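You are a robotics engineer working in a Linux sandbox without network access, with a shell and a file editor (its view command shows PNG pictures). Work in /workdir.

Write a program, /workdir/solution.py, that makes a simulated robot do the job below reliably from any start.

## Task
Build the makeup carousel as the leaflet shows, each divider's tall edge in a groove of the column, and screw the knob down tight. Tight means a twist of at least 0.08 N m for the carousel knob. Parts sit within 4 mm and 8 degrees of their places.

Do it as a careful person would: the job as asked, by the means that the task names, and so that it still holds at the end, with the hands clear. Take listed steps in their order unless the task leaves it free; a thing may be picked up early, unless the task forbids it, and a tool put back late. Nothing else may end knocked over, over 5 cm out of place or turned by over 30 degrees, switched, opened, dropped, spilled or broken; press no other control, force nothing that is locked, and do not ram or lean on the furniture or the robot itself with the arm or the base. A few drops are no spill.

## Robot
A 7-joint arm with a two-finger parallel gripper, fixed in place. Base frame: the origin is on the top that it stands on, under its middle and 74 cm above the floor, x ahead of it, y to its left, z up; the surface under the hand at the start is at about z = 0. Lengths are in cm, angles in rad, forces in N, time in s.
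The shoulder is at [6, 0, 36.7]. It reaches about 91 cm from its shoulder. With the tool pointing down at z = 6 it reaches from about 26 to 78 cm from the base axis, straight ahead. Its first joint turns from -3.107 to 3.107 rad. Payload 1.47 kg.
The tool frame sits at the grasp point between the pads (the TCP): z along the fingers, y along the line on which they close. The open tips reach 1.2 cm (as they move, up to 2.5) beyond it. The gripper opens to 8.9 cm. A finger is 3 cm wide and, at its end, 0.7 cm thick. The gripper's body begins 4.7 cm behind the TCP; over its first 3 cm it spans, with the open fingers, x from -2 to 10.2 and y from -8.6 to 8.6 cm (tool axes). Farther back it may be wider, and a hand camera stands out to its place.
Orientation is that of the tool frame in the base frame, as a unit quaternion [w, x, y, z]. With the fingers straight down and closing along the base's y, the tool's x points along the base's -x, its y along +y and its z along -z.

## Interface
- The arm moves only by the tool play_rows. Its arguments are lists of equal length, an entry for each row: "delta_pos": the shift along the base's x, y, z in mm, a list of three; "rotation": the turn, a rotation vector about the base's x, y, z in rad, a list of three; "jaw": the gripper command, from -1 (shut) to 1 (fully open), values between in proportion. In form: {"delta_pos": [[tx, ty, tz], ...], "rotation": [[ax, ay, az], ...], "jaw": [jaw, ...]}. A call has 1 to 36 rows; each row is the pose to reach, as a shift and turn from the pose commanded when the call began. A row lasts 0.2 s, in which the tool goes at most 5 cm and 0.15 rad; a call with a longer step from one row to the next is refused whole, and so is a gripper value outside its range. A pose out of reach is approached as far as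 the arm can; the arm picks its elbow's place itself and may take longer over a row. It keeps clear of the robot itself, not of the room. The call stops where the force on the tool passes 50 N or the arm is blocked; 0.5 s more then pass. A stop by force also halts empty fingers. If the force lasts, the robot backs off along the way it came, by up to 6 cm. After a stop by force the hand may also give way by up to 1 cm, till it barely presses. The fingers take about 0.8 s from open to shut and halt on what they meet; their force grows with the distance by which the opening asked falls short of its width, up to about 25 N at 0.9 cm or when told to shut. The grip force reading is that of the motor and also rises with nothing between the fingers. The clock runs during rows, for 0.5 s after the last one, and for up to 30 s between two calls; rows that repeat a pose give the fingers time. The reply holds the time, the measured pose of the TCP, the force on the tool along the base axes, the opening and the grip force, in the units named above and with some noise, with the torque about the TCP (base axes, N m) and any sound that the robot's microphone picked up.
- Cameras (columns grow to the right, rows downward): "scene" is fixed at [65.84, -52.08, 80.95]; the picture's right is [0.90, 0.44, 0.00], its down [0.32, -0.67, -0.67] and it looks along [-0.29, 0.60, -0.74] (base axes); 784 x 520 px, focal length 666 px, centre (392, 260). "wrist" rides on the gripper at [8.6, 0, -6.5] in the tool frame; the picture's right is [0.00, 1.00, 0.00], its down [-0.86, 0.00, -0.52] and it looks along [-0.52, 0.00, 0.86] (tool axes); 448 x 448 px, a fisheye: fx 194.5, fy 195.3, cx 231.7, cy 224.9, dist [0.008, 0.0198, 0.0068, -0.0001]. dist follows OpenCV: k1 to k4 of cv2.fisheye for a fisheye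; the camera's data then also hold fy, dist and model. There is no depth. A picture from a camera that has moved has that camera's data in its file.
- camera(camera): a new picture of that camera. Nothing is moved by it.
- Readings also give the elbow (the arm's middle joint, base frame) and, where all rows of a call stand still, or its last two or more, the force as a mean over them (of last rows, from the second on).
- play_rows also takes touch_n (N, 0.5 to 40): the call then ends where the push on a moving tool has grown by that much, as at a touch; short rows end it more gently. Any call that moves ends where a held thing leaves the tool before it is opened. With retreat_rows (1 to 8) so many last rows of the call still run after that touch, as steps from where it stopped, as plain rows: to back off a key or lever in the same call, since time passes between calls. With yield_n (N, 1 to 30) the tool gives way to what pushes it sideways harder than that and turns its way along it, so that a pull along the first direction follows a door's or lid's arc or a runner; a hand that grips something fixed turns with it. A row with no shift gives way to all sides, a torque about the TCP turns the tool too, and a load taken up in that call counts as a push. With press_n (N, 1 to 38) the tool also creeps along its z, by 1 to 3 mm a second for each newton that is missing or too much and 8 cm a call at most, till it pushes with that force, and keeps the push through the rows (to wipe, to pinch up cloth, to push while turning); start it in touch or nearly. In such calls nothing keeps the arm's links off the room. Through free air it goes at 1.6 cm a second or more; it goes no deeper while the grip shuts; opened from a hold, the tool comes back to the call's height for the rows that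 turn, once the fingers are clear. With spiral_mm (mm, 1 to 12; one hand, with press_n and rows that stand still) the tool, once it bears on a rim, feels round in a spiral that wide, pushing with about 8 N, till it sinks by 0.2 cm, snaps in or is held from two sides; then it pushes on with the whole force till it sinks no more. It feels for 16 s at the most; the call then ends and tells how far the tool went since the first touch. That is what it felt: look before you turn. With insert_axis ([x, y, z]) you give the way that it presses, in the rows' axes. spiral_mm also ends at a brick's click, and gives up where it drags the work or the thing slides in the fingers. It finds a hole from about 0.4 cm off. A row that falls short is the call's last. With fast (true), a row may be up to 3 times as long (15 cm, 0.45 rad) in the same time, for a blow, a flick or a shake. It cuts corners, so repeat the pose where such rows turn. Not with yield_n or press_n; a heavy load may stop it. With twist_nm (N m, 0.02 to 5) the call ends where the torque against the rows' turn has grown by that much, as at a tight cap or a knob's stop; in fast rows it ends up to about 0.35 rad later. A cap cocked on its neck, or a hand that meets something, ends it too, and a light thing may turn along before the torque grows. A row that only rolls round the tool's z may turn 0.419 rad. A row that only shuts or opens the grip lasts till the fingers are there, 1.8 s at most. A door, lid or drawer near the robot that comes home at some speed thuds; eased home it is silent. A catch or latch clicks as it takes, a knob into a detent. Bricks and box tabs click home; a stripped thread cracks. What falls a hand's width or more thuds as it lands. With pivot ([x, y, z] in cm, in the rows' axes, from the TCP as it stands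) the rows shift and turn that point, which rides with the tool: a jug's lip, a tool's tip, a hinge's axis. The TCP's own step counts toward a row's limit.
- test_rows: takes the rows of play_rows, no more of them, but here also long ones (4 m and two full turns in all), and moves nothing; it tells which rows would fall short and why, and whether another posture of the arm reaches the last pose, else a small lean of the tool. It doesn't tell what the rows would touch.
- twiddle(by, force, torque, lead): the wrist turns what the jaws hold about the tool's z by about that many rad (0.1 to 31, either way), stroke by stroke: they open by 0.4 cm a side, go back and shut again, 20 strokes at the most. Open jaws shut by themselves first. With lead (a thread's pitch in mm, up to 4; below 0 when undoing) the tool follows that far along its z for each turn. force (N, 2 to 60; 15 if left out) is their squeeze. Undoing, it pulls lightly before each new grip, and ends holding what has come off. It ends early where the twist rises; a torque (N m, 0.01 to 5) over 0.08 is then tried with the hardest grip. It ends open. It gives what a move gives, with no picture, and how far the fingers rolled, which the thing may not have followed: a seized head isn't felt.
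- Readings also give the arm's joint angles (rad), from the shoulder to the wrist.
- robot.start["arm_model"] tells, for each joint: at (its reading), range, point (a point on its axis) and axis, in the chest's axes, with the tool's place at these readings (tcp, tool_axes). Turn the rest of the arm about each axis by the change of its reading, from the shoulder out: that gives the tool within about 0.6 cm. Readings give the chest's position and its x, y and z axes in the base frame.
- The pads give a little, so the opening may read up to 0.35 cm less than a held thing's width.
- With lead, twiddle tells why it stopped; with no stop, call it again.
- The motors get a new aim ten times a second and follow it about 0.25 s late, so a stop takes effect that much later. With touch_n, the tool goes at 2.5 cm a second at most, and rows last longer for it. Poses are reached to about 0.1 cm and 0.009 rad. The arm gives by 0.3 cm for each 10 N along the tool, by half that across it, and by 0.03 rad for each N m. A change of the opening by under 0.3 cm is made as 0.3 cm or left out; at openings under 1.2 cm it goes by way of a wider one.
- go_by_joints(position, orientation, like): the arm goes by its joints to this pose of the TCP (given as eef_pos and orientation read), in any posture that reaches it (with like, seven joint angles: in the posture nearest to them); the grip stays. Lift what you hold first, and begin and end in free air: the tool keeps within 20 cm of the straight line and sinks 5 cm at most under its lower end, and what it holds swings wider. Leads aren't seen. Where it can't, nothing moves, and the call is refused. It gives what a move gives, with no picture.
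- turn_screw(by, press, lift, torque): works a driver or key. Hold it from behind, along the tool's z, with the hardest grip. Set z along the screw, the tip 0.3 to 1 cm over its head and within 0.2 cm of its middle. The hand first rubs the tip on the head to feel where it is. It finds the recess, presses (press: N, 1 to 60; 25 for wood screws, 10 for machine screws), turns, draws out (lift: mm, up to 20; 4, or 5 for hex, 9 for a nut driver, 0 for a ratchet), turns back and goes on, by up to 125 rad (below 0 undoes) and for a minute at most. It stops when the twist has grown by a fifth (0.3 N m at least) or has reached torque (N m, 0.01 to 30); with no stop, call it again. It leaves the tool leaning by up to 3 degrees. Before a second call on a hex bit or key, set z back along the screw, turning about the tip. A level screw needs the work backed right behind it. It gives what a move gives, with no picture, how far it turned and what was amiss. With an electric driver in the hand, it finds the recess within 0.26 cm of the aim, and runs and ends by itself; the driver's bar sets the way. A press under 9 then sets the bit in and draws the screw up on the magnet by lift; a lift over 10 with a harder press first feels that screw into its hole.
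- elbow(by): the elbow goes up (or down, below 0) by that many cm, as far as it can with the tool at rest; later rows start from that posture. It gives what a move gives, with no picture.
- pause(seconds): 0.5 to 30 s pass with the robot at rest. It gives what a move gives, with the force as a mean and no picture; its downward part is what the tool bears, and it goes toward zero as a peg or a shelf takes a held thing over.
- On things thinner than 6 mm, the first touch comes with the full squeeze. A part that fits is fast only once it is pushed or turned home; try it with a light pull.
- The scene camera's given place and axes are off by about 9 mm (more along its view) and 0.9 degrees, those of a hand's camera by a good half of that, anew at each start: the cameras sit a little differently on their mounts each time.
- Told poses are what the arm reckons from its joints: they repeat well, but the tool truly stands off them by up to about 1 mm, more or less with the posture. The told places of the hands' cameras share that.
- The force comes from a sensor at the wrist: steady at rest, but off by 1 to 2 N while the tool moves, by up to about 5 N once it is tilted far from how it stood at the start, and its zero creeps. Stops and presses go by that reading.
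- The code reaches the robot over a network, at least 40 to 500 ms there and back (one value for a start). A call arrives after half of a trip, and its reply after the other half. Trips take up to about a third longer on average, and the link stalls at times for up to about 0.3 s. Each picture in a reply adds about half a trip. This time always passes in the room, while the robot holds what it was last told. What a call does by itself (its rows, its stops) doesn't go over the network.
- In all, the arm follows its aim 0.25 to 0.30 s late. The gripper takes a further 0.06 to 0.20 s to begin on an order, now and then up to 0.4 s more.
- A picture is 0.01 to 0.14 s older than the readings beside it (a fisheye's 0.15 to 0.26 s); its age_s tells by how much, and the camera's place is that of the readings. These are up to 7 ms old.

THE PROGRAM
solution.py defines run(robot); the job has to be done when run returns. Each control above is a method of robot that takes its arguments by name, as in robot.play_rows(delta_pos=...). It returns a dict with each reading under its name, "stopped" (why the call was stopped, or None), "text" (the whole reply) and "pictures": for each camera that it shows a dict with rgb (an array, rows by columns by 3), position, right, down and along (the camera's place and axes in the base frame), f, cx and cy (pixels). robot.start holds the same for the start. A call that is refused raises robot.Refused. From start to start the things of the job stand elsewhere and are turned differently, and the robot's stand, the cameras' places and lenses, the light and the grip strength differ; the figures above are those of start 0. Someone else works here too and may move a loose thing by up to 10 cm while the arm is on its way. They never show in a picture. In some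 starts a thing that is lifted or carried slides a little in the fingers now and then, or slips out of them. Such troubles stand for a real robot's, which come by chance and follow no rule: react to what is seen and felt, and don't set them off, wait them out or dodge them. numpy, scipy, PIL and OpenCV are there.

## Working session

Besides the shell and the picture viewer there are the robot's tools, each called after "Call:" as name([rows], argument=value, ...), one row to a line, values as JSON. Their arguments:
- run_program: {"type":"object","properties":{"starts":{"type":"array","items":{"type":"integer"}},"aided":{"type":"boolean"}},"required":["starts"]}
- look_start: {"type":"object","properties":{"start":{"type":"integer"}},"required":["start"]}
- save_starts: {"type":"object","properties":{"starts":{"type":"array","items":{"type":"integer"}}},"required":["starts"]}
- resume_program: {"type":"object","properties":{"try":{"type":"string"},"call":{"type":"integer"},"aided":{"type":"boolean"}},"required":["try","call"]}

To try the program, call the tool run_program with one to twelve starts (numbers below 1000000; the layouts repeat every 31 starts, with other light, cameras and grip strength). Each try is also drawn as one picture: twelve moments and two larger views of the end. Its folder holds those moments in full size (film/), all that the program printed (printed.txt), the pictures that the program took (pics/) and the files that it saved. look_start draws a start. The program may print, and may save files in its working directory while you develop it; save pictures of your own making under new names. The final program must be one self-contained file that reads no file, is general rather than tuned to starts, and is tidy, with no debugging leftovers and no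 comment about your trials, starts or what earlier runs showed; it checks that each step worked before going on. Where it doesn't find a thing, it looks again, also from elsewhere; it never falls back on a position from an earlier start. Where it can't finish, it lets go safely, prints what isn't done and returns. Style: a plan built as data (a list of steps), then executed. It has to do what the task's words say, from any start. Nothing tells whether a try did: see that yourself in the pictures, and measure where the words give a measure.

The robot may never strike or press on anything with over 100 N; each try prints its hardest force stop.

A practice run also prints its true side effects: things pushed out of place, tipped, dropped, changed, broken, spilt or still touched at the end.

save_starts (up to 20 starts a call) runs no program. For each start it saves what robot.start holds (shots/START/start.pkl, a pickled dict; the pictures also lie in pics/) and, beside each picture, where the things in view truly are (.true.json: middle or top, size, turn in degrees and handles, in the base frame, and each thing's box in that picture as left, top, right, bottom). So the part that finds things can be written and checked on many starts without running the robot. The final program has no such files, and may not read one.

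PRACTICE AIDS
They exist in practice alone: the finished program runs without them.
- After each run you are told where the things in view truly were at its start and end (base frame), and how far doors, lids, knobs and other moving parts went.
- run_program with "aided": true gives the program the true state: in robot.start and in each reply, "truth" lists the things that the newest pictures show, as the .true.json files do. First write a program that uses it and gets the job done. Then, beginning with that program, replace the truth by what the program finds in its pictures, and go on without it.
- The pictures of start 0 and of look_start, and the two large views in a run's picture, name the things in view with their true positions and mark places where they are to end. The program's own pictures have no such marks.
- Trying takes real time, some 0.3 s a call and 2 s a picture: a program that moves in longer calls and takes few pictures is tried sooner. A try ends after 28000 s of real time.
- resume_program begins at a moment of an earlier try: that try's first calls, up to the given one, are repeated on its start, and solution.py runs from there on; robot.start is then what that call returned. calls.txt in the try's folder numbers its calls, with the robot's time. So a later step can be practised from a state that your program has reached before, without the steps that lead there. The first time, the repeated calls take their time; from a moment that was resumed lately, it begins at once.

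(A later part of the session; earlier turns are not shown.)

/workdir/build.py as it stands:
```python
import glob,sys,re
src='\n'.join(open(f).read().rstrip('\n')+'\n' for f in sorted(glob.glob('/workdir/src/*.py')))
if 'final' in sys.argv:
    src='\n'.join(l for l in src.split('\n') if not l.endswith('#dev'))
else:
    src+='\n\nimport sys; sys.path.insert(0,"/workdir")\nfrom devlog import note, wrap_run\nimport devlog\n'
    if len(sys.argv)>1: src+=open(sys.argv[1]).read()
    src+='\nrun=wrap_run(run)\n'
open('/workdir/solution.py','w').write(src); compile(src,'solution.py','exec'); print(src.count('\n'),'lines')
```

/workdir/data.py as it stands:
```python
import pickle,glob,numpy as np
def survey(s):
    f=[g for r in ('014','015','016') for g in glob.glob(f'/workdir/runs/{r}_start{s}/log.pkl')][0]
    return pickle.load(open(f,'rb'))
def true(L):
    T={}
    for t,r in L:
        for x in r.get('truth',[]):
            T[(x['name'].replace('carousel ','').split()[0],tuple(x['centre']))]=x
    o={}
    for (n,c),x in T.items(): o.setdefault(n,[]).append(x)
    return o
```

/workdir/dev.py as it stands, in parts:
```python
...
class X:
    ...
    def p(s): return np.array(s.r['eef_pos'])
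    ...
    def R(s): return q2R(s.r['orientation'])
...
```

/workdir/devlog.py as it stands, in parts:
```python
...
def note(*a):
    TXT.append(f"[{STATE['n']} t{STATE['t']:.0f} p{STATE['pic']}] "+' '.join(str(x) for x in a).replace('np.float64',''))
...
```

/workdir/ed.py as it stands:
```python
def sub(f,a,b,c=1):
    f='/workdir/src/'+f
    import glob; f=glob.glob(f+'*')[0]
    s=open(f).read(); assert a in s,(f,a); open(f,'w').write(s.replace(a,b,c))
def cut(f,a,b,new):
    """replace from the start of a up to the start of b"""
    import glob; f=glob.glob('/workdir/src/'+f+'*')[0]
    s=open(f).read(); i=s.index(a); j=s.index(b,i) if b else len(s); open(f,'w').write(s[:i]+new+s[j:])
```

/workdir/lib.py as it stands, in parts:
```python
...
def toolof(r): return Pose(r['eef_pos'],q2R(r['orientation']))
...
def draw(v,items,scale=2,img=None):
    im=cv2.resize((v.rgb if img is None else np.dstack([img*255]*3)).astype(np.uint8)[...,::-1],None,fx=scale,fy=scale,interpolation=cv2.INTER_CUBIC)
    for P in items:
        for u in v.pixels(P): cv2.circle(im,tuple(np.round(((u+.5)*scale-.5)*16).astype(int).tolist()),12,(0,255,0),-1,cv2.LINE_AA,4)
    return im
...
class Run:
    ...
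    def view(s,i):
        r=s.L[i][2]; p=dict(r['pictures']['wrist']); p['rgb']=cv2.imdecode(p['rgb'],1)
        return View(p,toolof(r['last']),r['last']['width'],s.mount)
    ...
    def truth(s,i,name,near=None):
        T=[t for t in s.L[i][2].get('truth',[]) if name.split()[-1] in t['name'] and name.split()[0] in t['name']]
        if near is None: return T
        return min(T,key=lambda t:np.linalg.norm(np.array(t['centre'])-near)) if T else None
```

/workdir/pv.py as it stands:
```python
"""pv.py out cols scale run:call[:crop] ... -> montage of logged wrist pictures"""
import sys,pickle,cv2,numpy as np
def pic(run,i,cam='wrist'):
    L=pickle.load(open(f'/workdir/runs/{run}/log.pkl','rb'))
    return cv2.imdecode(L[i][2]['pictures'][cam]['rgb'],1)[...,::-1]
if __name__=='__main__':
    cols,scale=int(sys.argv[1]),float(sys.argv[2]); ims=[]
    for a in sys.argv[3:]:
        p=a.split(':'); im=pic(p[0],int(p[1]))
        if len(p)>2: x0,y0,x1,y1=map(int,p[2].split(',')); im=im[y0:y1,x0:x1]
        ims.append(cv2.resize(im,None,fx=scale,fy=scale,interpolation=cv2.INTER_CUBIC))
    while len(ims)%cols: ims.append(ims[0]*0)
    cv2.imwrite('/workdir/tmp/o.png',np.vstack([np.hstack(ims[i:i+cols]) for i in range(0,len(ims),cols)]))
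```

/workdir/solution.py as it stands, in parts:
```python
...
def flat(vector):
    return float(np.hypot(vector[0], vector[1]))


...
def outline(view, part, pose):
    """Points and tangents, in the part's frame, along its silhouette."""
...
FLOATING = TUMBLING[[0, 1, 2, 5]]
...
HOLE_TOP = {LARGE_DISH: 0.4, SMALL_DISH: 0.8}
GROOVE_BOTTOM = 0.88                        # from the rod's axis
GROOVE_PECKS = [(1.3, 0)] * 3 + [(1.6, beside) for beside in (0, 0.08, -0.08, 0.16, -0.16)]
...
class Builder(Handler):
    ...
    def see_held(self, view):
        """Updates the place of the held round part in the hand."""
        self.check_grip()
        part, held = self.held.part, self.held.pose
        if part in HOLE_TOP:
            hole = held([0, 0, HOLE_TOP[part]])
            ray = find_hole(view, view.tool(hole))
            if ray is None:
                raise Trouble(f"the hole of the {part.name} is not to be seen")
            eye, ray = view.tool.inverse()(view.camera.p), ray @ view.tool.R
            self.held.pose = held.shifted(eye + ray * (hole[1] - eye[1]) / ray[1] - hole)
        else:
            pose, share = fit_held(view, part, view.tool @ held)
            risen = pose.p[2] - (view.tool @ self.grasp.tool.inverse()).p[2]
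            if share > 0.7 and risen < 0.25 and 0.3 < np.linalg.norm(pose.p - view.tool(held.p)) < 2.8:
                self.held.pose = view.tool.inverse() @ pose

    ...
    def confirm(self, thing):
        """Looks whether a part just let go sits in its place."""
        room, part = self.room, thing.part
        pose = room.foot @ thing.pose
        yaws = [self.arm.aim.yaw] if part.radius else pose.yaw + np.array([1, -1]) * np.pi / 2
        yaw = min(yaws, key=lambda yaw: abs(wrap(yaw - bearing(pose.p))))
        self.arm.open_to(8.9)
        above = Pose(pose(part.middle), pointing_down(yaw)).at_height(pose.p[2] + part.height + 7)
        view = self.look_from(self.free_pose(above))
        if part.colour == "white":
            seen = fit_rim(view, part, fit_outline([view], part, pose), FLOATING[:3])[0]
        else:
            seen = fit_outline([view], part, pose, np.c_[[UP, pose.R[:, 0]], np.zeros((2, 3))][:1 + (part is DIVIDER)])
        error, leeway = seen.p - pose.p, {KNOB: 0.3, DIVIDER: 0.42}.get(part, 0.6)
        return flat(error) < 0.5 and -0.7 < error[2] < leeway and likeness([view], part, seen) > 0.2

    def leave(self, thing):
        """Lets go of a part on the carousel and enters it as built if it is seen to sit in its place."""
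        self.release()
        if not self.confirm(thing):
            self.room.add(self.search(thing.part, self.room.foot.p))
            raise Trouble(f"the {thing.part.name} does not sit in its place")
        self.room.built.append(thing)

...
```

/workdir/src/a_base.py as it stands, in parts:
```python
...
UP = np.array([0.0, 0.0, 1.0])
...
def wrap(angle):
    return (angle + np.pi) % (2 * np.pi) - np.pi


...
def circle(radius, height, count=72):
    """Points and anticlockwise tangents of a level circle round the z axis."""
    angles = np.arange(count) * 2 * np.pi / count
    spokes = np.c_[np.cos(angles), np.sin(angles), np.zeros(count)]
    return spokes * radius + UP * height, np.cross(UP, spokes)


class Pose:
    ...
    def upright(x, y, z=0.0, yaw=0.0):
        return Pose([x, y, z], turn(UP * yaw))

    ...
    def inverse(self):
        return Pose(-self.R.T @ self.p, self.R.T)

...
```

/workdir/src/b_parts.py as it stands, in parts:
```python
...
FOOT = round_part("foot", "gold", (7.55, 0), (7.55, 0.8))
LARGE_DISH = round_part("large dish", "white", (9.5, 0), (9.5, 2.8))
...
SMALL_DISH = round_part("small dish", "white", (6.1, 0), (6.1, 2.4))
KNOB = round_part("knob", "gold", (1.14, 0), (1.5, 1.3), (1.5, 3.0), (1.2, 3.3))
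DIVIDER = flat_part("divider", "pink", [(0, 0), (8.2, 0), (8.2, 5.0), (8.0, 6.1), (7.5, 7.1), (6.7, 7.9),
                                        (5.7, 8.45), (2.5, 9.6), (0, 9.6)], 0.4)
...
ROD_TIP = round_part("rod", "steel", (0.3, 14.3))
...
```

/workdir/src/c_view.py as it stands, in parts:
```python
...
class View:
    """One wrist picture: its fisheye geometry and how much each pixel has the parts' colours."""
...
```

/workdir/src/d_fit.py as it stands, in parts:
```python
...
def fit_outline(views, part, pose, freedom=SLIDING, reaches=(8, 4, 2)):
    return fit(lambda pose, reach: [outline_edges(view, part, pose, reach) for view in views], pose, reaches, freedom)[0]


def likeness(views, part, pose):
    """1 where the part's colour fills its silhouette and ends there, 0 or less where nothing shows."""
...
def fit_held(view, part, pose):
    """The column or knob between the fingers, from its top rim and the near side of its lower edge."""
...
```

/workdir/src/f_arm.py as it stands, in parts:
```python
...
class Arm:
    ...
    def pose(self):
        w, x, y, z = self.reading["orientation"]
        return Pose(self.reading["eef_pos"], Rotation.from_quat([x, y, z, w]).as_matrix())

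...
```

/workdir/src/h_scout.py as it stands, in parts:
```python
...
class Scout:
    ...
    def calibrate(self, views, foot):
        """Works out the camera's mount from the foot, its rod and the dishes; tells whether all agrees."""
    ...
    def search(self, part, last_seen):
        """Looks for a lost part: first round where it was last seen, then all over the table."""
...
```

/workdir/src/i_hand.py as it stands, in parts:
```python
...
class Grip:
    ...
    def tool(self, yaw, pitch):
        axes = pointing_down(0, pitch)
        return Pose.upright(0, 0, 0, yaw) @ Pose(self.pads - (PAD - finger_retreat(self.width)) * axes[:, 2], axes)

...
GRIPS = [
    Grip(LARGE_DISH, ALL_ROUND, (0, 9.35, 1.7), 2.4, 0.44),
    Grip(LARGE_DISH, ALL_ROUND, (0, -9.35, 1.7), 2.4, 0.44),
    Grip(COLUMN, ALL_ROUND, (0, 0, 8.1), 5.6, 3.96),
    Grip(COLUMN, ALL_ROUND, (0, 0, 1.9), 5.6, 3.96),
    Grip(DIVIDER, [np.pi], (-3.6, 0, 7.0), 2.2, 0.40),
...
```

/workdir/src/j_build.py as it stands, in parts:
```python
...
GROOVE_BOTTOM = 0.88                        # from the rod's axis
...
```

View /workdir/tmp/o.png

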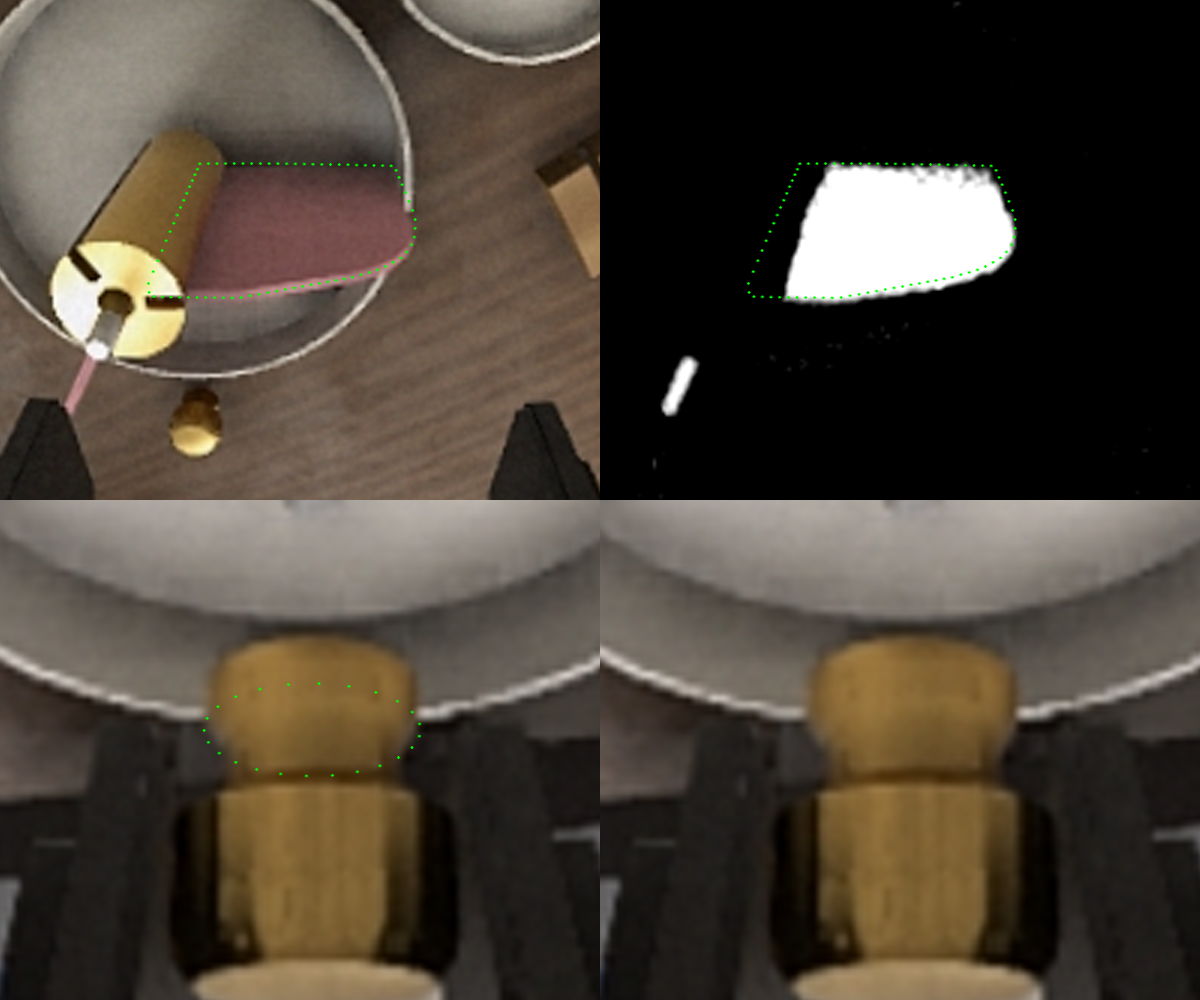

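```bash
cd /workdir && python - <<'E'
import glob,re,numpy as np,collections
D=collections.defaultdict(list)
for f in sorted(glob.glob('runs/0[34]*/notes.txt')):
    pitch=None; pic=None
    for l in open(f):
        m=re.search(r'\] grasp (column|knob) \S+ \((.*?)\) (\S+) (True|False)',l)
        if m: pitch=float(m[3]); pads=m[2]
        m=re.search(r'pictured \[(.*?)\] (\S+)',l)
        if m: pic=(np.array(m[1].split(),float),float(m[2]))
        m=re.search(r'TRUE-EST (column|knob) \[(.*?)\] tilt (\S+)',l)
        if m and pic and pitch is not None:
            D[m[1],round(pitch,2)].append((round(float(np.linalg.norm(np.array(m[2].split(),float)[:2])),2),pic[1],f.split('/')[1],int(l[1:].split()[0]))); pic=None
for k in sorted(D):
    v=D[k]; a=np.array([x[:2] for x in v])
    print(k,len(v),'err',np.percentile(a[:,0],[50,90,100]).round(2),'share',np.percentile(a[:,1],[0,10,50]).round(2),sorted(v,reverse=True)[:3])
print()
for f in sorted(glob.glob('runs/0[34]*/notes.txt')):
    for l in open(f):
        m=re.search(r'\] grasp (column|knob) \S+ \((.*?)\) (\S+) True',l)
        if m and abs(float(m[3]))>0.01: print(f.split('/')[1],int(f.split('/')[1].split('start')[1])%31,m[1],m[2],m[3],end=' | ')
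E
```

```text
('column', -0.16) 2 err [0.04 0.05 0.05] share [0.9  0.91 0.93] [(0.05, 0.96, '041_start128', 89), (0.04, 0.9, '041_start128', 92)]
('column', 0.0) 142 err [0.06 0.12 0.68] share [0.84 0.9  0.95] [(0.68, 0.97, '043_start148', 89), (0.28, 0.94, '045_start317', 99), (0.25, 0.98, '030_start15', 91)]
('knob', -0.31) 6 err [0.06 0.1  0.11] share [0.82 0.85 0.94] [(0.11, 0.98, '041_start130', 267), (0.09, 0.88, '035_start29', 582), (0.07, 0.97, '035_start29', 534)]
('knob', -0.16) 4 err [0.09 0.13 0.13] share [0.88 0.9  0.98] [(0.13, 0.95, '031_start20', 323), (0.12, 1.0, '031_start20', 326), (0.06, 1.0, '041_start133', 256)]
('knob', 0.0) 166 err [0.07 0.4  1.21] share [0.61 0.74 0.94] [(1.21, 0.69, '033_start83', 347), (0.65, 0.75, '033_start83', 406), (0.65, 0.61, '033_start83', 462)]

031_start20 20 knob 0, 0, 2.3 -0.16 | 035_start12 12 knob 0, 0, 2.3 -0.16 | 035_start29 29 knob 0, 0, 2.3 -0.31 | 035_start6 6 knob 0, 0, 2.3 -0.31 | 035_start6 6 knob 0, 0, 2.3 -0.31 | 038_start12 12 knob 0, 0, 2.3 -0.16 | 038_start12 12 knob 0, 0, 2.3 0.47 | 038_start12 12 knob 0, 0, 2.3 0.16 | 038_start12 12 knob 0, 0, 2.3 0.16 | 038_start23 23 knob 0, 0, 2.3 0.31 | 038_start23 23 knob 0, 0, 2.3 0.16 | 039_start12 12 knob 0, 0, 2.3 0.31 | 039_start23 23 knob 0, 0, 2.3 -0.16 | 039_start7 7 knob 0, 0, 2.3 0.16 | 041_start128 4 column 0, 0, 8.1 -0.16 | 041_start130 6 knob 0, 0, 2.3 -0.31 | 041_start133 9 knob 0, 0, 2.3 -0.16 | 043_start154 30 knob 0, 0, 2.3 0.16 | 
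```

```bash
cd /workdir && cat > cf.py <<'E'
from lib import *
import glob,re,multiprocessing as mp
def freedom(pose,yaw,w=1.0):
    f=np.c_[[UP,pose.R[:,0]],np.zeros((2,3))]
    return np.vstack([f,np.r_[0,0,0,0,0,w]]) if yaw else f
def one(name):
    out=[]
    try: R=Run(name)
    except Exception: return out
    for l in R.notes:
        m=re.search(r'\] confirm divider \[(.*?)\] (\S+)',l)
        if not m: continue
        j=int(l[1:].split()[0])
        if 'truth' not in R.L[j][2] or not R.L[j][2].get('pictures'): continue
        v=R.view(j); C=R.truth(j,'grooved column'); 
        if not C: continue
        c=np.array(C[0]['centre']); T=R.truth(j,'carousel divider',v.tool.p*[1,1,0]+[0,0,7])
        if T is None: continue
        seated=T['tilt']==0 and abs(T['foot_top_z'][0]-2.2)<0.15
        d=v.tool.p-c; y0=np.arctan2(d[1],d[0])
        row=[name,j,seated,T['tilt'],T['foot_top_z'][0],np.array(m[1].split(),float)[2]]
        res={}
        for yaw in (0,1):
            for dy,dz in ((0,0),(0.06,0),(-0.06,0),(0.12,0),(-0.12,0),(0,-0.6),(0,-1.2),(0,-2.4)):
                y=(np.radians(T['yaw']) if seated else y0)+dy
                q=Pose.upright(*c[:2],2.2+dz,y)@Pose([GROOVE_BOTTOM,0,0])
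                s=fit_outline([v],DIVIDER,q,freedom(q,yaw))
                res[yaw,dy,dz]=(*((s.p-q.p)@q.R)[[0,2]],wrap(s.yaw-q.yaw),likeness([v],DIVIDER,s))
        out.append((row,res))
    return out
if __name__=='__main__':
    names=[f.split('/')[1] for f in sorted(glob.glob('runs/0[34]*/notes.txt'))]
    with mp.Pool(8) as p: res=[x for o in p.map(one,names) for x in o]
    pickle.dump(res,open('tmp/cf.pkl','wb'))
    S=[r for row,r in res if row[2]]; print(len(S),len(res))
    for k in S[0]:
        a=np.array([r[k] for r in S]); print(k,'x',np.percentile(a[:,0],[0,50,100]).round(2),'z',np.percentile(a[:,1],[0,3,50,97,100]).round(2),'yaw',np.percentile(a[:,2],[0,50,100]).round(3),'like',np.percentile(a[:,3],[0,50]).round(2))
    for row,r in res:
        if not row[2]: print(row,np.round(r[0,0,0],2),np.round(r[1,0,0],2))
E
OMP_NUM_THREADS=1 timeout 570 python cf.py
```

```text
191 191
(0, 0, 0) x [-0.06  0.19  0.38] z [-0.71 -0.36 -0.08  0.25  0.43] yaw [0. 0. 0.] like [0.77 0.82]
(0, 0.06, 0) x [-0.3   0.15  0.48] z [-1.33 -0.89 -0.43  1.02  1.12] yaw [0. 0. 0.] like [0.67 0.82]
(0, -0.06, 0) x [-0.43  0.09  0.41] z [-0.89 -0.83  0.49  1.07  1.34] yaw [0. 0. 0.] like [0.64 0.77]
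(0, 0.12, 0) x [-0.67  0.41  0.94] z [-2.04 -1.58 -1.03  1.67  1.76] yaw [0. 0. 0.] like [0.54 0.78]
(0, -0.12, 0) x [-0.62 -0.21  1.02] z [-1.65 -1.46  1.15  1.71  1.85] yaw [0. 0. 0.] like [0.55 0.67]
(0, 0, -0.6) x [-0.06  0.19  0.38] z [-0.11  0.24  0.52  0.85  1.03] yaw [0. 0. 0.] like [0.77 0.82]
(0, 0, -1.2) x [-0.06  0.19  0.38] z [0.5  0.84 1.12 1.45 1.63] yaw [0. 0. 0.] like [0.77 0.82]
(0, 0, -2.4) x [-0.09  0.18  0.38] z [1.69 2.04 2.32 2.65 2.82] yaw [0. 0. 0.] like [0.77 0.82]
(1, 0, 0) x [-0.04  0.19  0.45] z [-0.85 -0.57 -0.28 -0.    0.11] yaw [-0.056  0.012  0.061] like [0.78 0.83]
(1, 0.06, 0) x [-0.04  0.2   0.47] z [-1.04 -0.64 -0.3   0.    0.16] yaw [-0.117 -0.048  0.   ] like [0.76 0.83]
(1, -0.06, 0) x [-0.03  0.19  0.43] z [-0.76 -0.61 -0.26  0.07  0.21] yaw [0.006 0.076 0.123] like [0.78 0.83]
(1, 0.12, 0) x [-0.03  0.2   0.5 ] z [-1.07 -0.76 -0.33  0.1   0.28] yaw [-0.178 -0.109 -0.061] like [0.77 0.83]
(1, -0.12, 0) x [-0.06  0.19  0.41] z [-0.81 -0.69 -0.25  0.17  0.31] yaw [0.068 0.138 0.183] like [0.77 0.83]
(1, 0, -0.6) x [-0.04  0.2   0.45] z [-0.27  0.03  0.32  0.6   0.71] yaw [-0.056  0.012  0.061] like [0.78 0.83]
(1, 0, -1.2) x [-0.03  0.19  0.44] z [0.31 0.63 0.92 1.2  1.31] yaw [-0.056  0.012  0.061] like [0.76 0.83]
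(1, 0, -2.4) x [-0.05  0.2   0.95] z [-0.2   0.13  2.12  2.41  2.49] yaw [-0.191  0.01   0.226] like [0.65 0.83]
```

```bash
cd /workdir && sed -e "s/^        row=\[name/        v0=v; vb=v.without([Pose([*c[:2],2.2])(COLUMN.corners)])\n        row=[name/" -e "s/for yaw in (0,1):/for yaw in (1,):/" -e "s/s=fit_outline(\[v\]/s=fit_outline([vb]/" -e "s/likeness(\[v\],DIVIDER,s)/likeness([vb],DIVIDER,s)/" cf.py > cf2.py && OMP_NUM_THREADS=1 timeout 570 python cf2.py
```

```text
191 191
(1, 0, 0) x [-0.03  0.19  0.44] z [-0.92 -0.59 -0.3  -0.03  0.08] yaw [-0.055  0.016  0.067] like [0.84 0.95]
(1, 0.06, 0) x [-0.03  0.2   0.47] z [-1.   -0.67 -0.32 -0.02  0.14] yaw [-0.116 -0.045  0.003] like [0.84 0.95]
(1, -0.06, 0) x [-0.03  0.19  0.43] z [-0.81 -0.63 -0.28  0.05  0.19] yaw [0.005 0.078 0.127] like [0.86 0.95]
(1, 0.12, 0) x [-0.02  0.2   0.5 ] z [-1.12 -0.78 -0.35  0.07  0.25] yaw [-0.179 -0.107 -0.058] like [0.83 0.95]
(1, -0.12, 0) x [-0.05  0.19  0.42] z [-0.85 -0.72 -0.27  0.15  0.3 ] yaw [0.068 0.14  0.187] like [0.86 0.95]
(1, 0, -0.6) x [-0.03  0.19  0.45] z [-0.32  0.02  0.3   0.58  0.68] yaw [-0.055  0.016  0.067] like [0.84 0.95]
(1, 0, -1.2) x [-0.02  0.19  0.44] z [0.28 0.62 0.9  1.18 1.28] yaw [-0.055  0.016  0.067] like [0.84 0.95]
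(1, 0, -2.4) x [-0.03  0.19  0.44] z [1.49 1.81 2.1  2.38 2.48] yaw [-0.055  0.016  0.068] like [0.84 0.95]
```

```bash
cd /workdir && python - <<'E'
import glob,re,numpy as np
for f in sorted(glob.glob('runs/0[34]*/notes.txt')):
    pitch=None; pic=None
    for l in open(f):
        m=re.search(r'\] grasp (column|knob) \S+ \((.*?)\) (\S+) (True|False)',l)
        if m: pitch=float(m[3])
        m=re.search(r'pictured (.*)',l)
        if m: pic=m[1]
        m=re.search(r'TRUE-EST (column|knob) \[(.*?)\] tilt (\S+)',l)
        if m and pic and pitch is not None:
            e=np.array(m[2].split(),float)
            if np.linalg.norm(e[:2])>0.25 or abs(pitch)>0.2: print(f.split('/')[1],l[1:].split()[0],m[1],'pitch',pitch,'err',e,'tilt',m[3],'pictured',pic[:30])
            pic=None
E
python pv.py 4 3 041_start130:267:160,190,310,350 035_start29:582:160,190,310,350 041_start133:256:160,190,310,350 031_start20:323:160,190,310,350
```

```text
030_start15 88 column pitch 0.0 err [ 0.25  0.02 -0.3 ] tilt 2 pictured [0.05 0.03 0.38] 0.95 [ 0.2  0
032_start26 259 knob pitch 0.0 err [ 0.26  0.06 -0.25] tilt 0 pictured [-0.13  0.02  0.23] 0.98 [-0. 
033_start70 257 knob pitch 0.0 err [ 0.25 -0.01 -0.35] tilt 0 pictured [-0.23  0.03  0.2 ] 0.98 [ 0. 
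033_start83 347 knob pitch 0.0 err [ 1.21  0.09 -4.84] tilt 0 pictured [-1.31 -0.04  4.85] 0.69 [ 0. 
033_start83 406 knob pitch 0.0 err [ 0.65 -0.03 -4.06] tilt 0 pictured [ 0.6   0.   -0.79] 0.75 [ 0. 
033_start83 462 knob pitch 0.0 err [-0.65 -0.03 -2.54] tilt 0 pictured [ 1.28  0.06 -1.5 ] 0.61 [ 0. 
035_start29 531 knob pitch -0.31 err [-0.01 -0.01 -0.04] tilt 180 pictured [-0.14 -0.05  0.22] 0.82 [-0. 
035_start29 534 knob pitch -0.31 err [-0.03  0.06 -0.01] tilt 180 pictured [ 0.08 -0.05  0.04] 0.97 [-0. 
035_start29 582 knob pitch -0.31 err [-0.06  0.07  0.05] tilt 180 pictured [ 0.13  0.01 -0.03] 0.88 [-0. 
035_start29 636 knob pitch -0.31 err [0.01 0.02 0.02] tilt 180 pictured [ 0.15  0.01 -0.04] 0.9 [-0.  
035_start29 823 knob pitch 0.0 err [-0.4  -0.04  0.4 ] tilt 180 pictured [ 0.39 -0.01 -0.36] 0.76 [ 0. 
035_start29 955 knob pitch 0.0 err [-0.46  0.04  0.42] tilt 180 pictured [ 0.43  0.01 -0.4 ] 0.75 [ 0. 
035_start29 1017 knob pitch 0.0 err [-0.51  0.01  0.39] tilt 180 pictured [ 0.05  0.01 -0.05] 0.63 [-0. 
035_start29 1150 knob pitch 0.0 err [-0.4   0.02  0.45] tilt 180 pictured [ 0.41  0.   -0.44] 0.7 [0. 0.
035_start29 1212 knob pitch 0.0 err [-0.49 -0.01  0.43] tilt 180 pictured [0.   0.01 0.03] 0.75 [-0.  0.
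035_start29 1282 knob pitch 0.0 err [-0.27  0.04  0.07] tilt 180 pictured [ 0.3   0.03 -0.09] 0.79 [ 0. 
035_start29 1285 knob pitch 0.0 err [-0.3   0.03  0.09] tilt 179 pictured [-0.02 -0.02 -0.02] 0.74 [0. 0
035_start29 1347 knob pitch 0.0 err [-0.29 -0.04  0.1 ] tilt 180 pictured [ 0.15 -0.04 -0.34] 0.67 [0. 0
035_start29 1412 knob pitch 0.0 err [-0.43  0.05  0.37] tilt 180 pictured [ 0.14 -0.05 -0.29] 0.77 [0. 0
035_start29 1554 knob pitch 0.0 err [-0.34  0.06  0.38] tilt 180 pictured [ 0.35 -0.03 -0.35] 0.74 [ 0. 
035_start29 1617 knob pitch 0.0 err [-0.37  0.05  0.37] tilt 180 pictured [0.06 0.02 0.04] 0.79 [ 0.  0.
035_start29 1753 knob pitch 0.0 err [-0.4  -0.03  0.45] tilt 180 pictured [ 0.41  0.02 -0.43] 0.8 [ 0. -
035_start29 1807 knob pitch 0.0 err [-0.51 -0.05  0.43] tilt 180 pictured [-0.09  0.01  0.12] 0.77 [ 0. 
035_start29 1874 knob pitch 0.0 err [-0.29 -0.04  0.14] tilt 180 pictured [ 0.31 -0.   -0.12] 0.8 [0. 0.
035_start29 1877 knob pitch 0.0 err [-0.35  0.03  0.12] tilt 180 pictured [-0.06  0.03  0.03] 0.82 [-0. 
035_start29 1932 knob pitch 0.0 err [-0.35  0.02  0.13] tilt 180 pictured [ 0.13  0.01 -0.26] 0.77 [-0. 
035_start29 1997 knob pitch 0.0 err [-0.32 -0.02  0.15] tilt 180 pictured [ 0.09  0.01 -0.21] 0.79 [-0. 
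035_start29 2069 knob pitch 0.0 err [-0.3   0.04  0.15] tilt 180 pictured [ 0.29 -0.02 -0.13] 0.71 [ 0. 
035_start29 2072 knob pitch 0.0 err [-0.3  -0.01  0.17] tilt 180 pictured [0.01 0.02 0.05] 0.74 [0. 0. 0
035_start29 2130 knob pitch 0.0 err [-0.47  0.03  0.41] tilt 180 pictured [ 0.17  0.01 -0.26] 0.79 [0. 0
035_start29 2172 knob pitch 0.0 err [-0.41  0.04  0.42] tilt 180 pictured [-0.05  0.01  0.09] 0.75 [0. 0
035_start29 2291 knob pitch 0.0 err [-0.46  0.07  0.41] tilt 180 pictured [ 0.45  0.01 -0.37] 0.84 [-0. 
035_start29 2348 knob pitch 0.0 err [-0.49  0.01  0.38] tilt 180 pictured [ 0.    0.   -0.02] 0.68 [ 0. 
035_start29 2427 knob pitch 0.0 err [-0.33  0.03  0.09] tilt 180 pictured [ 0.35 -0.05 -0.11] 0.82 [-0. 
035_start29 2430 knob pitch 0.0 err [-0.33  0.09  0.1 ] tilt 180 pictured [-0.09  0.02  0.02] 0.81 [-0. 
035_start29 2500 knob pitch 0.0 err [-0.44 -0.01  0.41] tilt 180 pictured [ 0.18  0.05 -0.27] 0.72 [-0. 
035_start29 2556 knob pitch 0.0 err [-0.5  -0.01  0.38] tilt 180 pictured [-0.04  0.01  0.  ] 0.75 [-0. 
035_start29 2632 knob pitch 0.0 err [-0.31  0.08  0.13] tilt 180 pictured [ 0.33 -0.06 -0.17] 0.71 [-0. 
035_start29 2635 knob pitch 0.0 err [-0.29  0.05  0.21] tilt 180 pictured [-0.08  0.04  0.1 ] 0.75 [ 0. 
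035_start29 2684 knob pitch 0.0 err [-0.39  0.04  0.19] tilt 180 pictured [ 0.08  0.06 -0.17] 0.72 [-0. 
035_start29 2750 knob pitch 0.0 err [-0.31  0.02  0.18] tilt 180 pictured [ 0.04  0.03 -0.08] 0.79 [-0. 
035_start29 2818 knob pitch 0.0 err [-0.33  0.02  0.1 ] tilt 180 pictured [ 0.46 -0.01 -0.12] 0.77 [-0. 
035_start29 2821 knob pitch 0.0 err [-0.3   0.    0.11] tilt 180 pictured [-0.04  0.01  0.02] 0.75 [-0. 
035_start29 2865 knob pitch 0.0 err [-0.44  0.02  0.41] tilt 180 pictured [ 0.16  0.03 -0.29] 0.76 [-0. 
035_start29 2920 knob pitch 0.0 err [-0.49 -0.04  0.41] tilt 180 pictured [0.02 0.02 0.01] 0.62 [-0. -0.
041_start130 267 knob pitch -0.31 err [-0.11 -0.02  0.  ] tilt 0 pictured [-0.1  -0.02  0.06] 0.98 [-0. 
041_start130 270 knob pitch -0.31 err [-0.   -0.04  0.01] tilt 0 pictured [-0.06 -0.01  0.03] 0.98 [-0. 
043_start148 89 column pitch 0.0 err [-0.68  0.04  0.41] tilt 0 pictured [ 0.08 -0.06 -0.5 ] 0.97 [ 0.1
045_start317 99 column pitch 0.0 err [-0.28  0.03  0.2 ] tilt 3 pictured [ 0.01 -0.06  0.12] 0.94 [ 0.1
045_start317 102 column pitch 0.0 err [-0.25 -0.01  0.14] tilt 3 pictured [ 0.   -0.04  0.09] 0.96 [ 0.1
```

View /workdir/tmp/o.png

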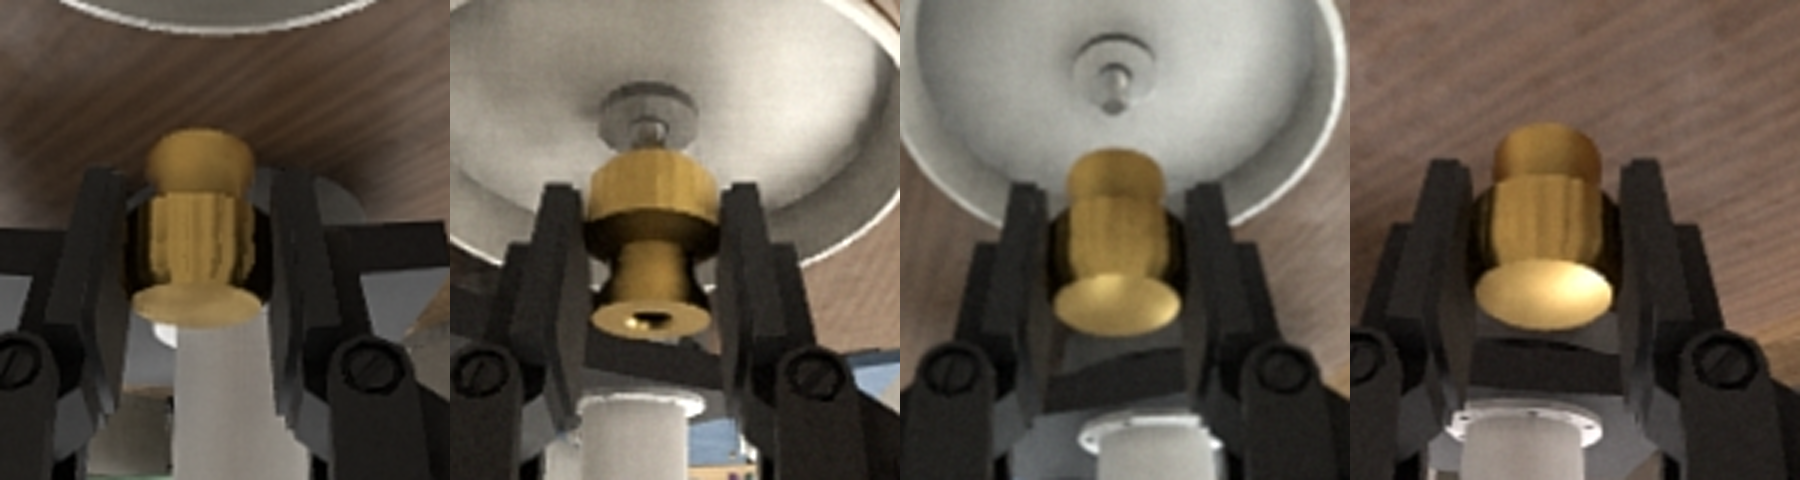

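```bash
cd /workdir && cat > an2.py <<'E'
from lib import *
import json,glob
st,r=pickle.load(open('runs/048_start409/state.pkl','rb'))
v=View(r['pictures']['wrist'],toolof(st),st['width'],np.zeros(6))
tc=v.tool.inverse()@v.told
def load(i,width,mount=np.zeros(6)):
    f=f'runs/046_start409/pics/{i:03d}_wrist'; p=json.load(open(f+'.json')); p['rgb']=cv2.imread(f+'.png')[...,::-1]
    told=Pose(p['position'],np.c_[p['right'],p['down'],p['along']])
    return View(p,told@tc.inverse(),width,mount)
ids=[int(f.split('/')[-1][:3]) for f in sorted(glob.glob('runs/046_start409/pics/*_wrist.png'))][1:9]
V=[load(i,8.88) for i in ids]
foot=Pose([39.9,-5.7,0])
marks=[(FOOT,foot,V[:5]),(LARGE_DISH,Pose([22.3,8.8,0]),V[:5]),(SMALL_DISH,Pose([31,-20.3,0]),V[:5])]
m,(foot,*_),s=calibrate(V[:5],marks,np.zeros(6),(14,8,4,2,1.5),0.3)
m,(foot,_),s=calibrate(V,[(FOOT,foot,V[3:]),(ROD_TIP,foot,V[5:])],m,(3,2,1.5),1.0)
print(ids,np.round(m,3),foot.p,s)
grip=GRIPS[-1]; held=grip.tool(0,-3*np.pi/20).inverse(); print('expected',held.p)
ims=[]
for i in (323,326,396):
    v=load(i,2.91,m); p0=v.tool@held
    p,share=fit_held(v,KNOB,p0)
    print(i,np.round(v.tool.inverse()(p.p)-held.p,2),round(share,2),'risen',round(p.p[2]-p0.p[2],2))
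    for q in (p0,p): ims.append(draw(v,[q(circle(1.2,3.3,24)[0]),q(circle(1.14,0,24)[0])],5)[1000:1560,1000:1320])
cv2.imwrite('tmp/o.png',np.hstack(ims))
E
python an2.py
```

```text
[7, 11, 15, 19, 22, 26, 32, 36] [ 0.038  0.106 -0.337 -0.017 -0.009  0.014] [43.00144013  0.64072626  0.        ] 0.8804347826086957
expected [1.04417815 0.         3.40333012]
323 [-0.65 -0.19  1.32] 0.65 risen -0.88
326 [-0.51 -0.11  1.04] 0.74 risen -0.7
396 [-0.55 -0.11  1.11] 0.76 risen -0.74
```

View /workdir/tmp/o.png

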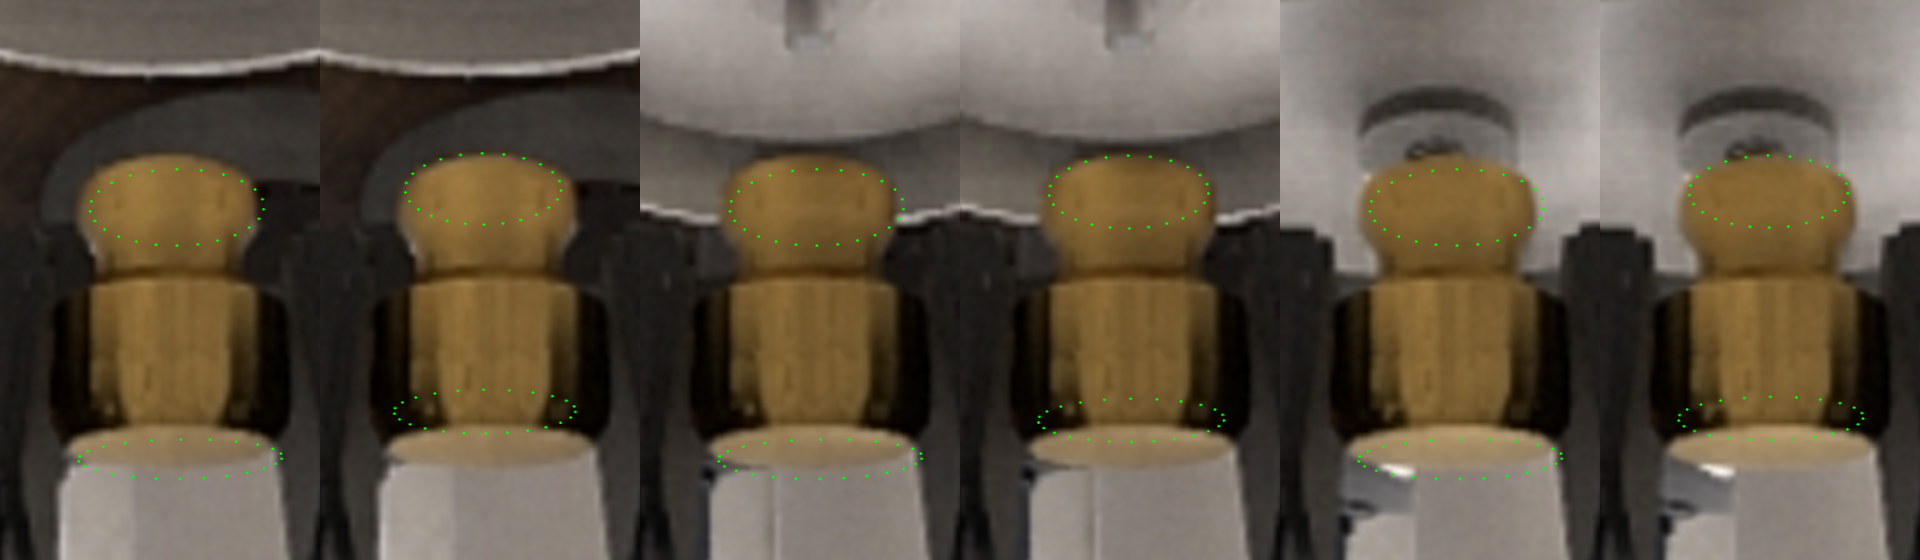

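```bash
cd /workdir && python - <<'E'
import glob,re,numpy as np
S={'knob':[], 'column':[]}
for f in sorted(glob.glob('runs/0[34]*/notes.txt')):
    pic=None
    for l in open(f):
        m=re.search(r'pictured \[(.*?)\] (\S+)',l)
        if m: pic=(np.linalg.norm(np.array(m[1].split(),float)),float(m[2]))
        m=re.search(r'TRUE-EST (column|knob) \[(.*?)\] tilt (\S+)',l)
        if m and pic:
            if int(m[3])<90: S[m[1]].append((pic[1],round(pic[0],2),round(float(np.linalg.norm(np.array(m[2].split(),float))),2),f.split('/')[1]))
            pic=None
for k,v in S.items():
    print(k,len(v),sorted(v)[:10]); print('   slides',[x for x in v if x[1]>0.4])
E
grep -n "grasp.final = " -B3 -A3 src/i_hand.py
```

```text
knob 124 [(0.61, np.float64(1.97), 2.62, '033_start83'), (0.69, np.float64(5.02), 4.99, '033_start83'), (0.75, np.float64(0.99), 4.11, '033_start83'), (0.78, np.float64(0.3), 0.2, '031_start17'), (0.81, np.float64(0.14), 0.16, '041_start139'), (0.86, np.float64(0.09), 0.06, '045_start326'), (0.87, np.float64(0.06), 0.07, '043_start152'), (0.87, np.float64(0.1), 0.04, '032_start24'), (0.87, np.float64(0.18), 0.09, '045_start230'), (0.88, np.float64(0.04), 0.05, '041_start133')]
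   slides [(0.95, np.float64(0.58), 0.24, '030_start14'), (0.98, np.float64(1.21), 0.31, '031_start39'), (0.69, np.float64(5.02), 4.99, '033_start83'), (0.75, np.float64(0.99), 4.11, '033_start83'), (0.61, np.float64(1.97), 2.62, '033_start83')]
column 134 [(0.84, np.float64(0.17), 0.23, '031_start17'), (0.86, np.float64(0.14), 0.07, '041_start139'), (0.88, np.float64(0.04), 0.02, '041_start125'), (0.88, np.float64(0.04), 0.06, '041_start129'), (0.88, np.float64(0.07), 0.02, '041_start125'), (0.88, np.float64(0.07), 0.03, '030_start8'), (0.88, np.float64(0.08), 0.07, '045_start321'), (0.88, np.float64(0.09), 0.06, '030_start8'), (0.88, np.float64(0.1), 0.07, '043_start153'), (0.89, np.float64(0.06), 0.05, '045_start230')]
   slides [(0.9, np.float64(1.09), 0.04, '030_start12'), (0.97, np.float64(0.51), 0.8, '043_start148')]
89-                tool = thing.pose @ grasp.tool
90-                if lean_of(tool) > 1.0 or not self.room.suits_arm(tool) or overreach(tool.shifted(4 * UP)):
91-                    continue
92:                grasp.final = grip.builds and abs(pitch) < 0.5 and (thing.standing or thing.part.colour != "gold")
93-                chance = self.random.uniform(0, 0.3 * self.misses)
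94-                options.append((0.1 * abs(twist_of(tool)) + 3 * lean_of(tool) + 4 * (not grasp.final) + chance, grasp))
95-        return sorted(options, key=lambda option: option[0])
```

```bash
cd /workdir && python - <<'E'
from ed import *
sub('i','''                grasp.final = grip.builds and abs(pitch) < 0.5 and (thing.standing or thing.part.colour != "gold")
''','''                if thing.part.colour == "gold":     # its place in the hand is seen by its top, which must face the camera
                    grasp.final = thing.standing and abs(pitch) < 0.35
                else:
                    grasp.final = grip.builds and abs(pitch) < 0.5
''')
sub('j','if share > 0.7 and risen < 0.25','if share > 0.82 and risen < 0.25')
cut('j','''        else:
            seen = fit_outline([view], part, pose, np.c_''','    def leave(','''        elif part is DIVIDER:       # it has some play in its groove
            seen = fit_outline([view], part, pose, np.vstack([FLOATING[2:], np.r_[pose.R[:, 0], 0, 0, 0]]))
        else:
            seen = fit_outline([view], part, pose, FLOATING[2:3])
        note("confirm", part.name, np.round((seen.p - pose.p) @ pose.R, 2), round(wrap(seen.yaw - pose.yaw), 2), round(likeness([view], part, seen), 2))  #dev
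        aside, below, above = LEEWAYS.get(part, (0.5, 0.7, 0.6))
        error = seen.p - pose.p
        return flat(error) < aside and -below < error[2] < above and likeness([view], part, seen) > 0.2

''')
sub('j','''GROOVE_BOTTOM = 0.88''','''LEEWAYS = {KNOB: (0.5, 0.7, 0.3), DIVIDER: (0.65, 1.3, 0.42)}   # of a seated part as pictured: aside, below, above
GROOVE_BOTTOM = 0.88''')
E
python build.py final && diff final_v3.py solution.py; awk 'length>125' solution.py | wc -l; cp solution.py final_v4.py; cp final_v3.py solution.py
cat > an3.py <<'E'
from lib import *
import json,glob
st,r=pickle.load(open('runs/047_start407/state.pkl','rb'))
v=View(r['pictures']['wrist'],toolof(st),st['width'],np.zeros(6))
tc=v.tool.inverse()@v.told
def load(i,width,mount=np.zeros(6)):
    f=f'runs/046_start407/pics/{i:03d}_wrist'; p=json.load(open(f+'.json')); p['rgb']=cv2.imread(f+'.png')[...,::-1]
    told=Pose(p['position'],np.c_[p['right'],p['down'],p['along']])
    return View(p,told@tc.inverse(),width,mount)
ids=[int(f.split('/')[-1][:3]) for f in sorted(glob.glob('runs/046_start407/pics/*_wrist.png'))][1:9]
V=[load(i,8.88) for i in ids]
marks=[(FOOT,Pose([51.8,-2.5,0]),V[:5]),(LARGE_DISH,Pose([29.1,12.3,0]),V[:5]),(SMALL_DISH,Pose([65.6,-13.7,0]),V[:5])]
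m,(foot,*_),s=calibrate(V[:5],marks,np.zeros(6),(14,8,4,2,1.5),0.3)
m,(foot,_),s=calibrate(V,[(FOOT,foot,V[3:]),(ROD_TIP,foot,V[5:])],m,(3,2,1.5),1.0)
print(np.round(m,3),foot.p,s); ims=[]
for i in (215,253,387):
    v=load(i,8.88,m); d=v.tool.p-foot.p
    q=Pose.upright(*foot.p[:2],2.2,np.arctan2(d[1],d[0]))@Pose([GROOVE_BOTTOM,0,0])
    for fr in (np.c_[[UP,q.R[:,0]],np.zeros((2,3))],np.vstack([FLOATING[2:],np.r_[q.R[:,0],0,0,0]])):
        s=fit_outline([v],DIVIDER,q,fr); print(i,len(fr),np.round((s.p-q.p)@q.R,2),round(wrap(s.yaw-q.yaw),2),round(likeness([v],DIVIDER,s),2))
    ims.append(draw(v,[s(outline(v,DIVIDER,s)[0])],3)[400:900,370:970])
cv2.imwrite('tmp/o.png',np.hstack(ims))
E
python an3.py
```

```text
1922 lines
1249c1249,1252
<                 grasp.final = grip.builds and abs(pitch) < 0.5 and (thing.standing or thing.part.colour != "gold")
---
>                 if thing.part.colour == "gold":     # its place in the hand is seen by its top, which must face the camera
>                     grasp.final = thing.standing and abs(pitch) < 0.35
>                 else:
>                     grasp.final = grip.builds and abs(pitch) < 0.5
1548a1552
> LEEWAYS = {KNOB: (0.5, 0.7, 0.3), DIVIDER: (0.65, 1.3, 0.42)}   # of a seated part as pictured: aside, below, above
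1621c1625
<             if share > 0.7 and risen < 0.25 and 0.3 < np.linalg.norm(pose.p - view.tool(held.p)) < 2.8:
---
>             if share > 0.82 and risen < 0.25 and 0.3 < np.linalg.norm(pose.p - view.tool(held.p)) < 2.8:
1649a1654,1655
>         elif part is DIVIDER:       # it has some play in its groove
>             seen = fit_outline([view], part, pose, np.vstack([FLOATING[2:], np.r_[pose.R[:, 0], 0, 0, 0]]))
1651,1653c1657,1660
<             seen = fit_outline([view], part, pose, np.c_[[UP, pose.R[:, 0]], np.zeros((2, 3))][:1 + (part is DIVIDER)])
<         error, leeway = seen.p - pose.p, {KNOB: 0.3, DIVIDER: 0.42}.get(part, 0.6)
<         return flat(error) < 0.5 and -0.7 < error[2] < leeway and likeness([view], part, seen) > 0.2
---
>             seen = fit_outline([view], part, pose, FLOATING[2:3])
>         aside, below, above = LEEWAYS.get(part, (0.5, 0.7, 0.6))
>         error = seen.p - pose.p
>         return flat(error) < aside and -below < error[2] < above and likeness([view], part, seen) > 0.2
2
[ 0.342 -0.318 -0.422 -0.01  -0.013  0.003] [51.7337322  -2.56653644  0.        ] 0.8693877551020408
215 2 [ 0.11 -0.    0.46] 0.0 0.78
215 3 [ 0.21  0.   -0.02] 0.06 0.82
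253 2 [-0.13  0.    0.09] 0.0 0.81
253 3 [ 0.02  0.   -0.44] -0.06 0.85
387 2 [-0.06 -0.    1.37] 0.0 0.46
387 3 [ 0.85 -0.   -1.36] -0.21 0.56
```

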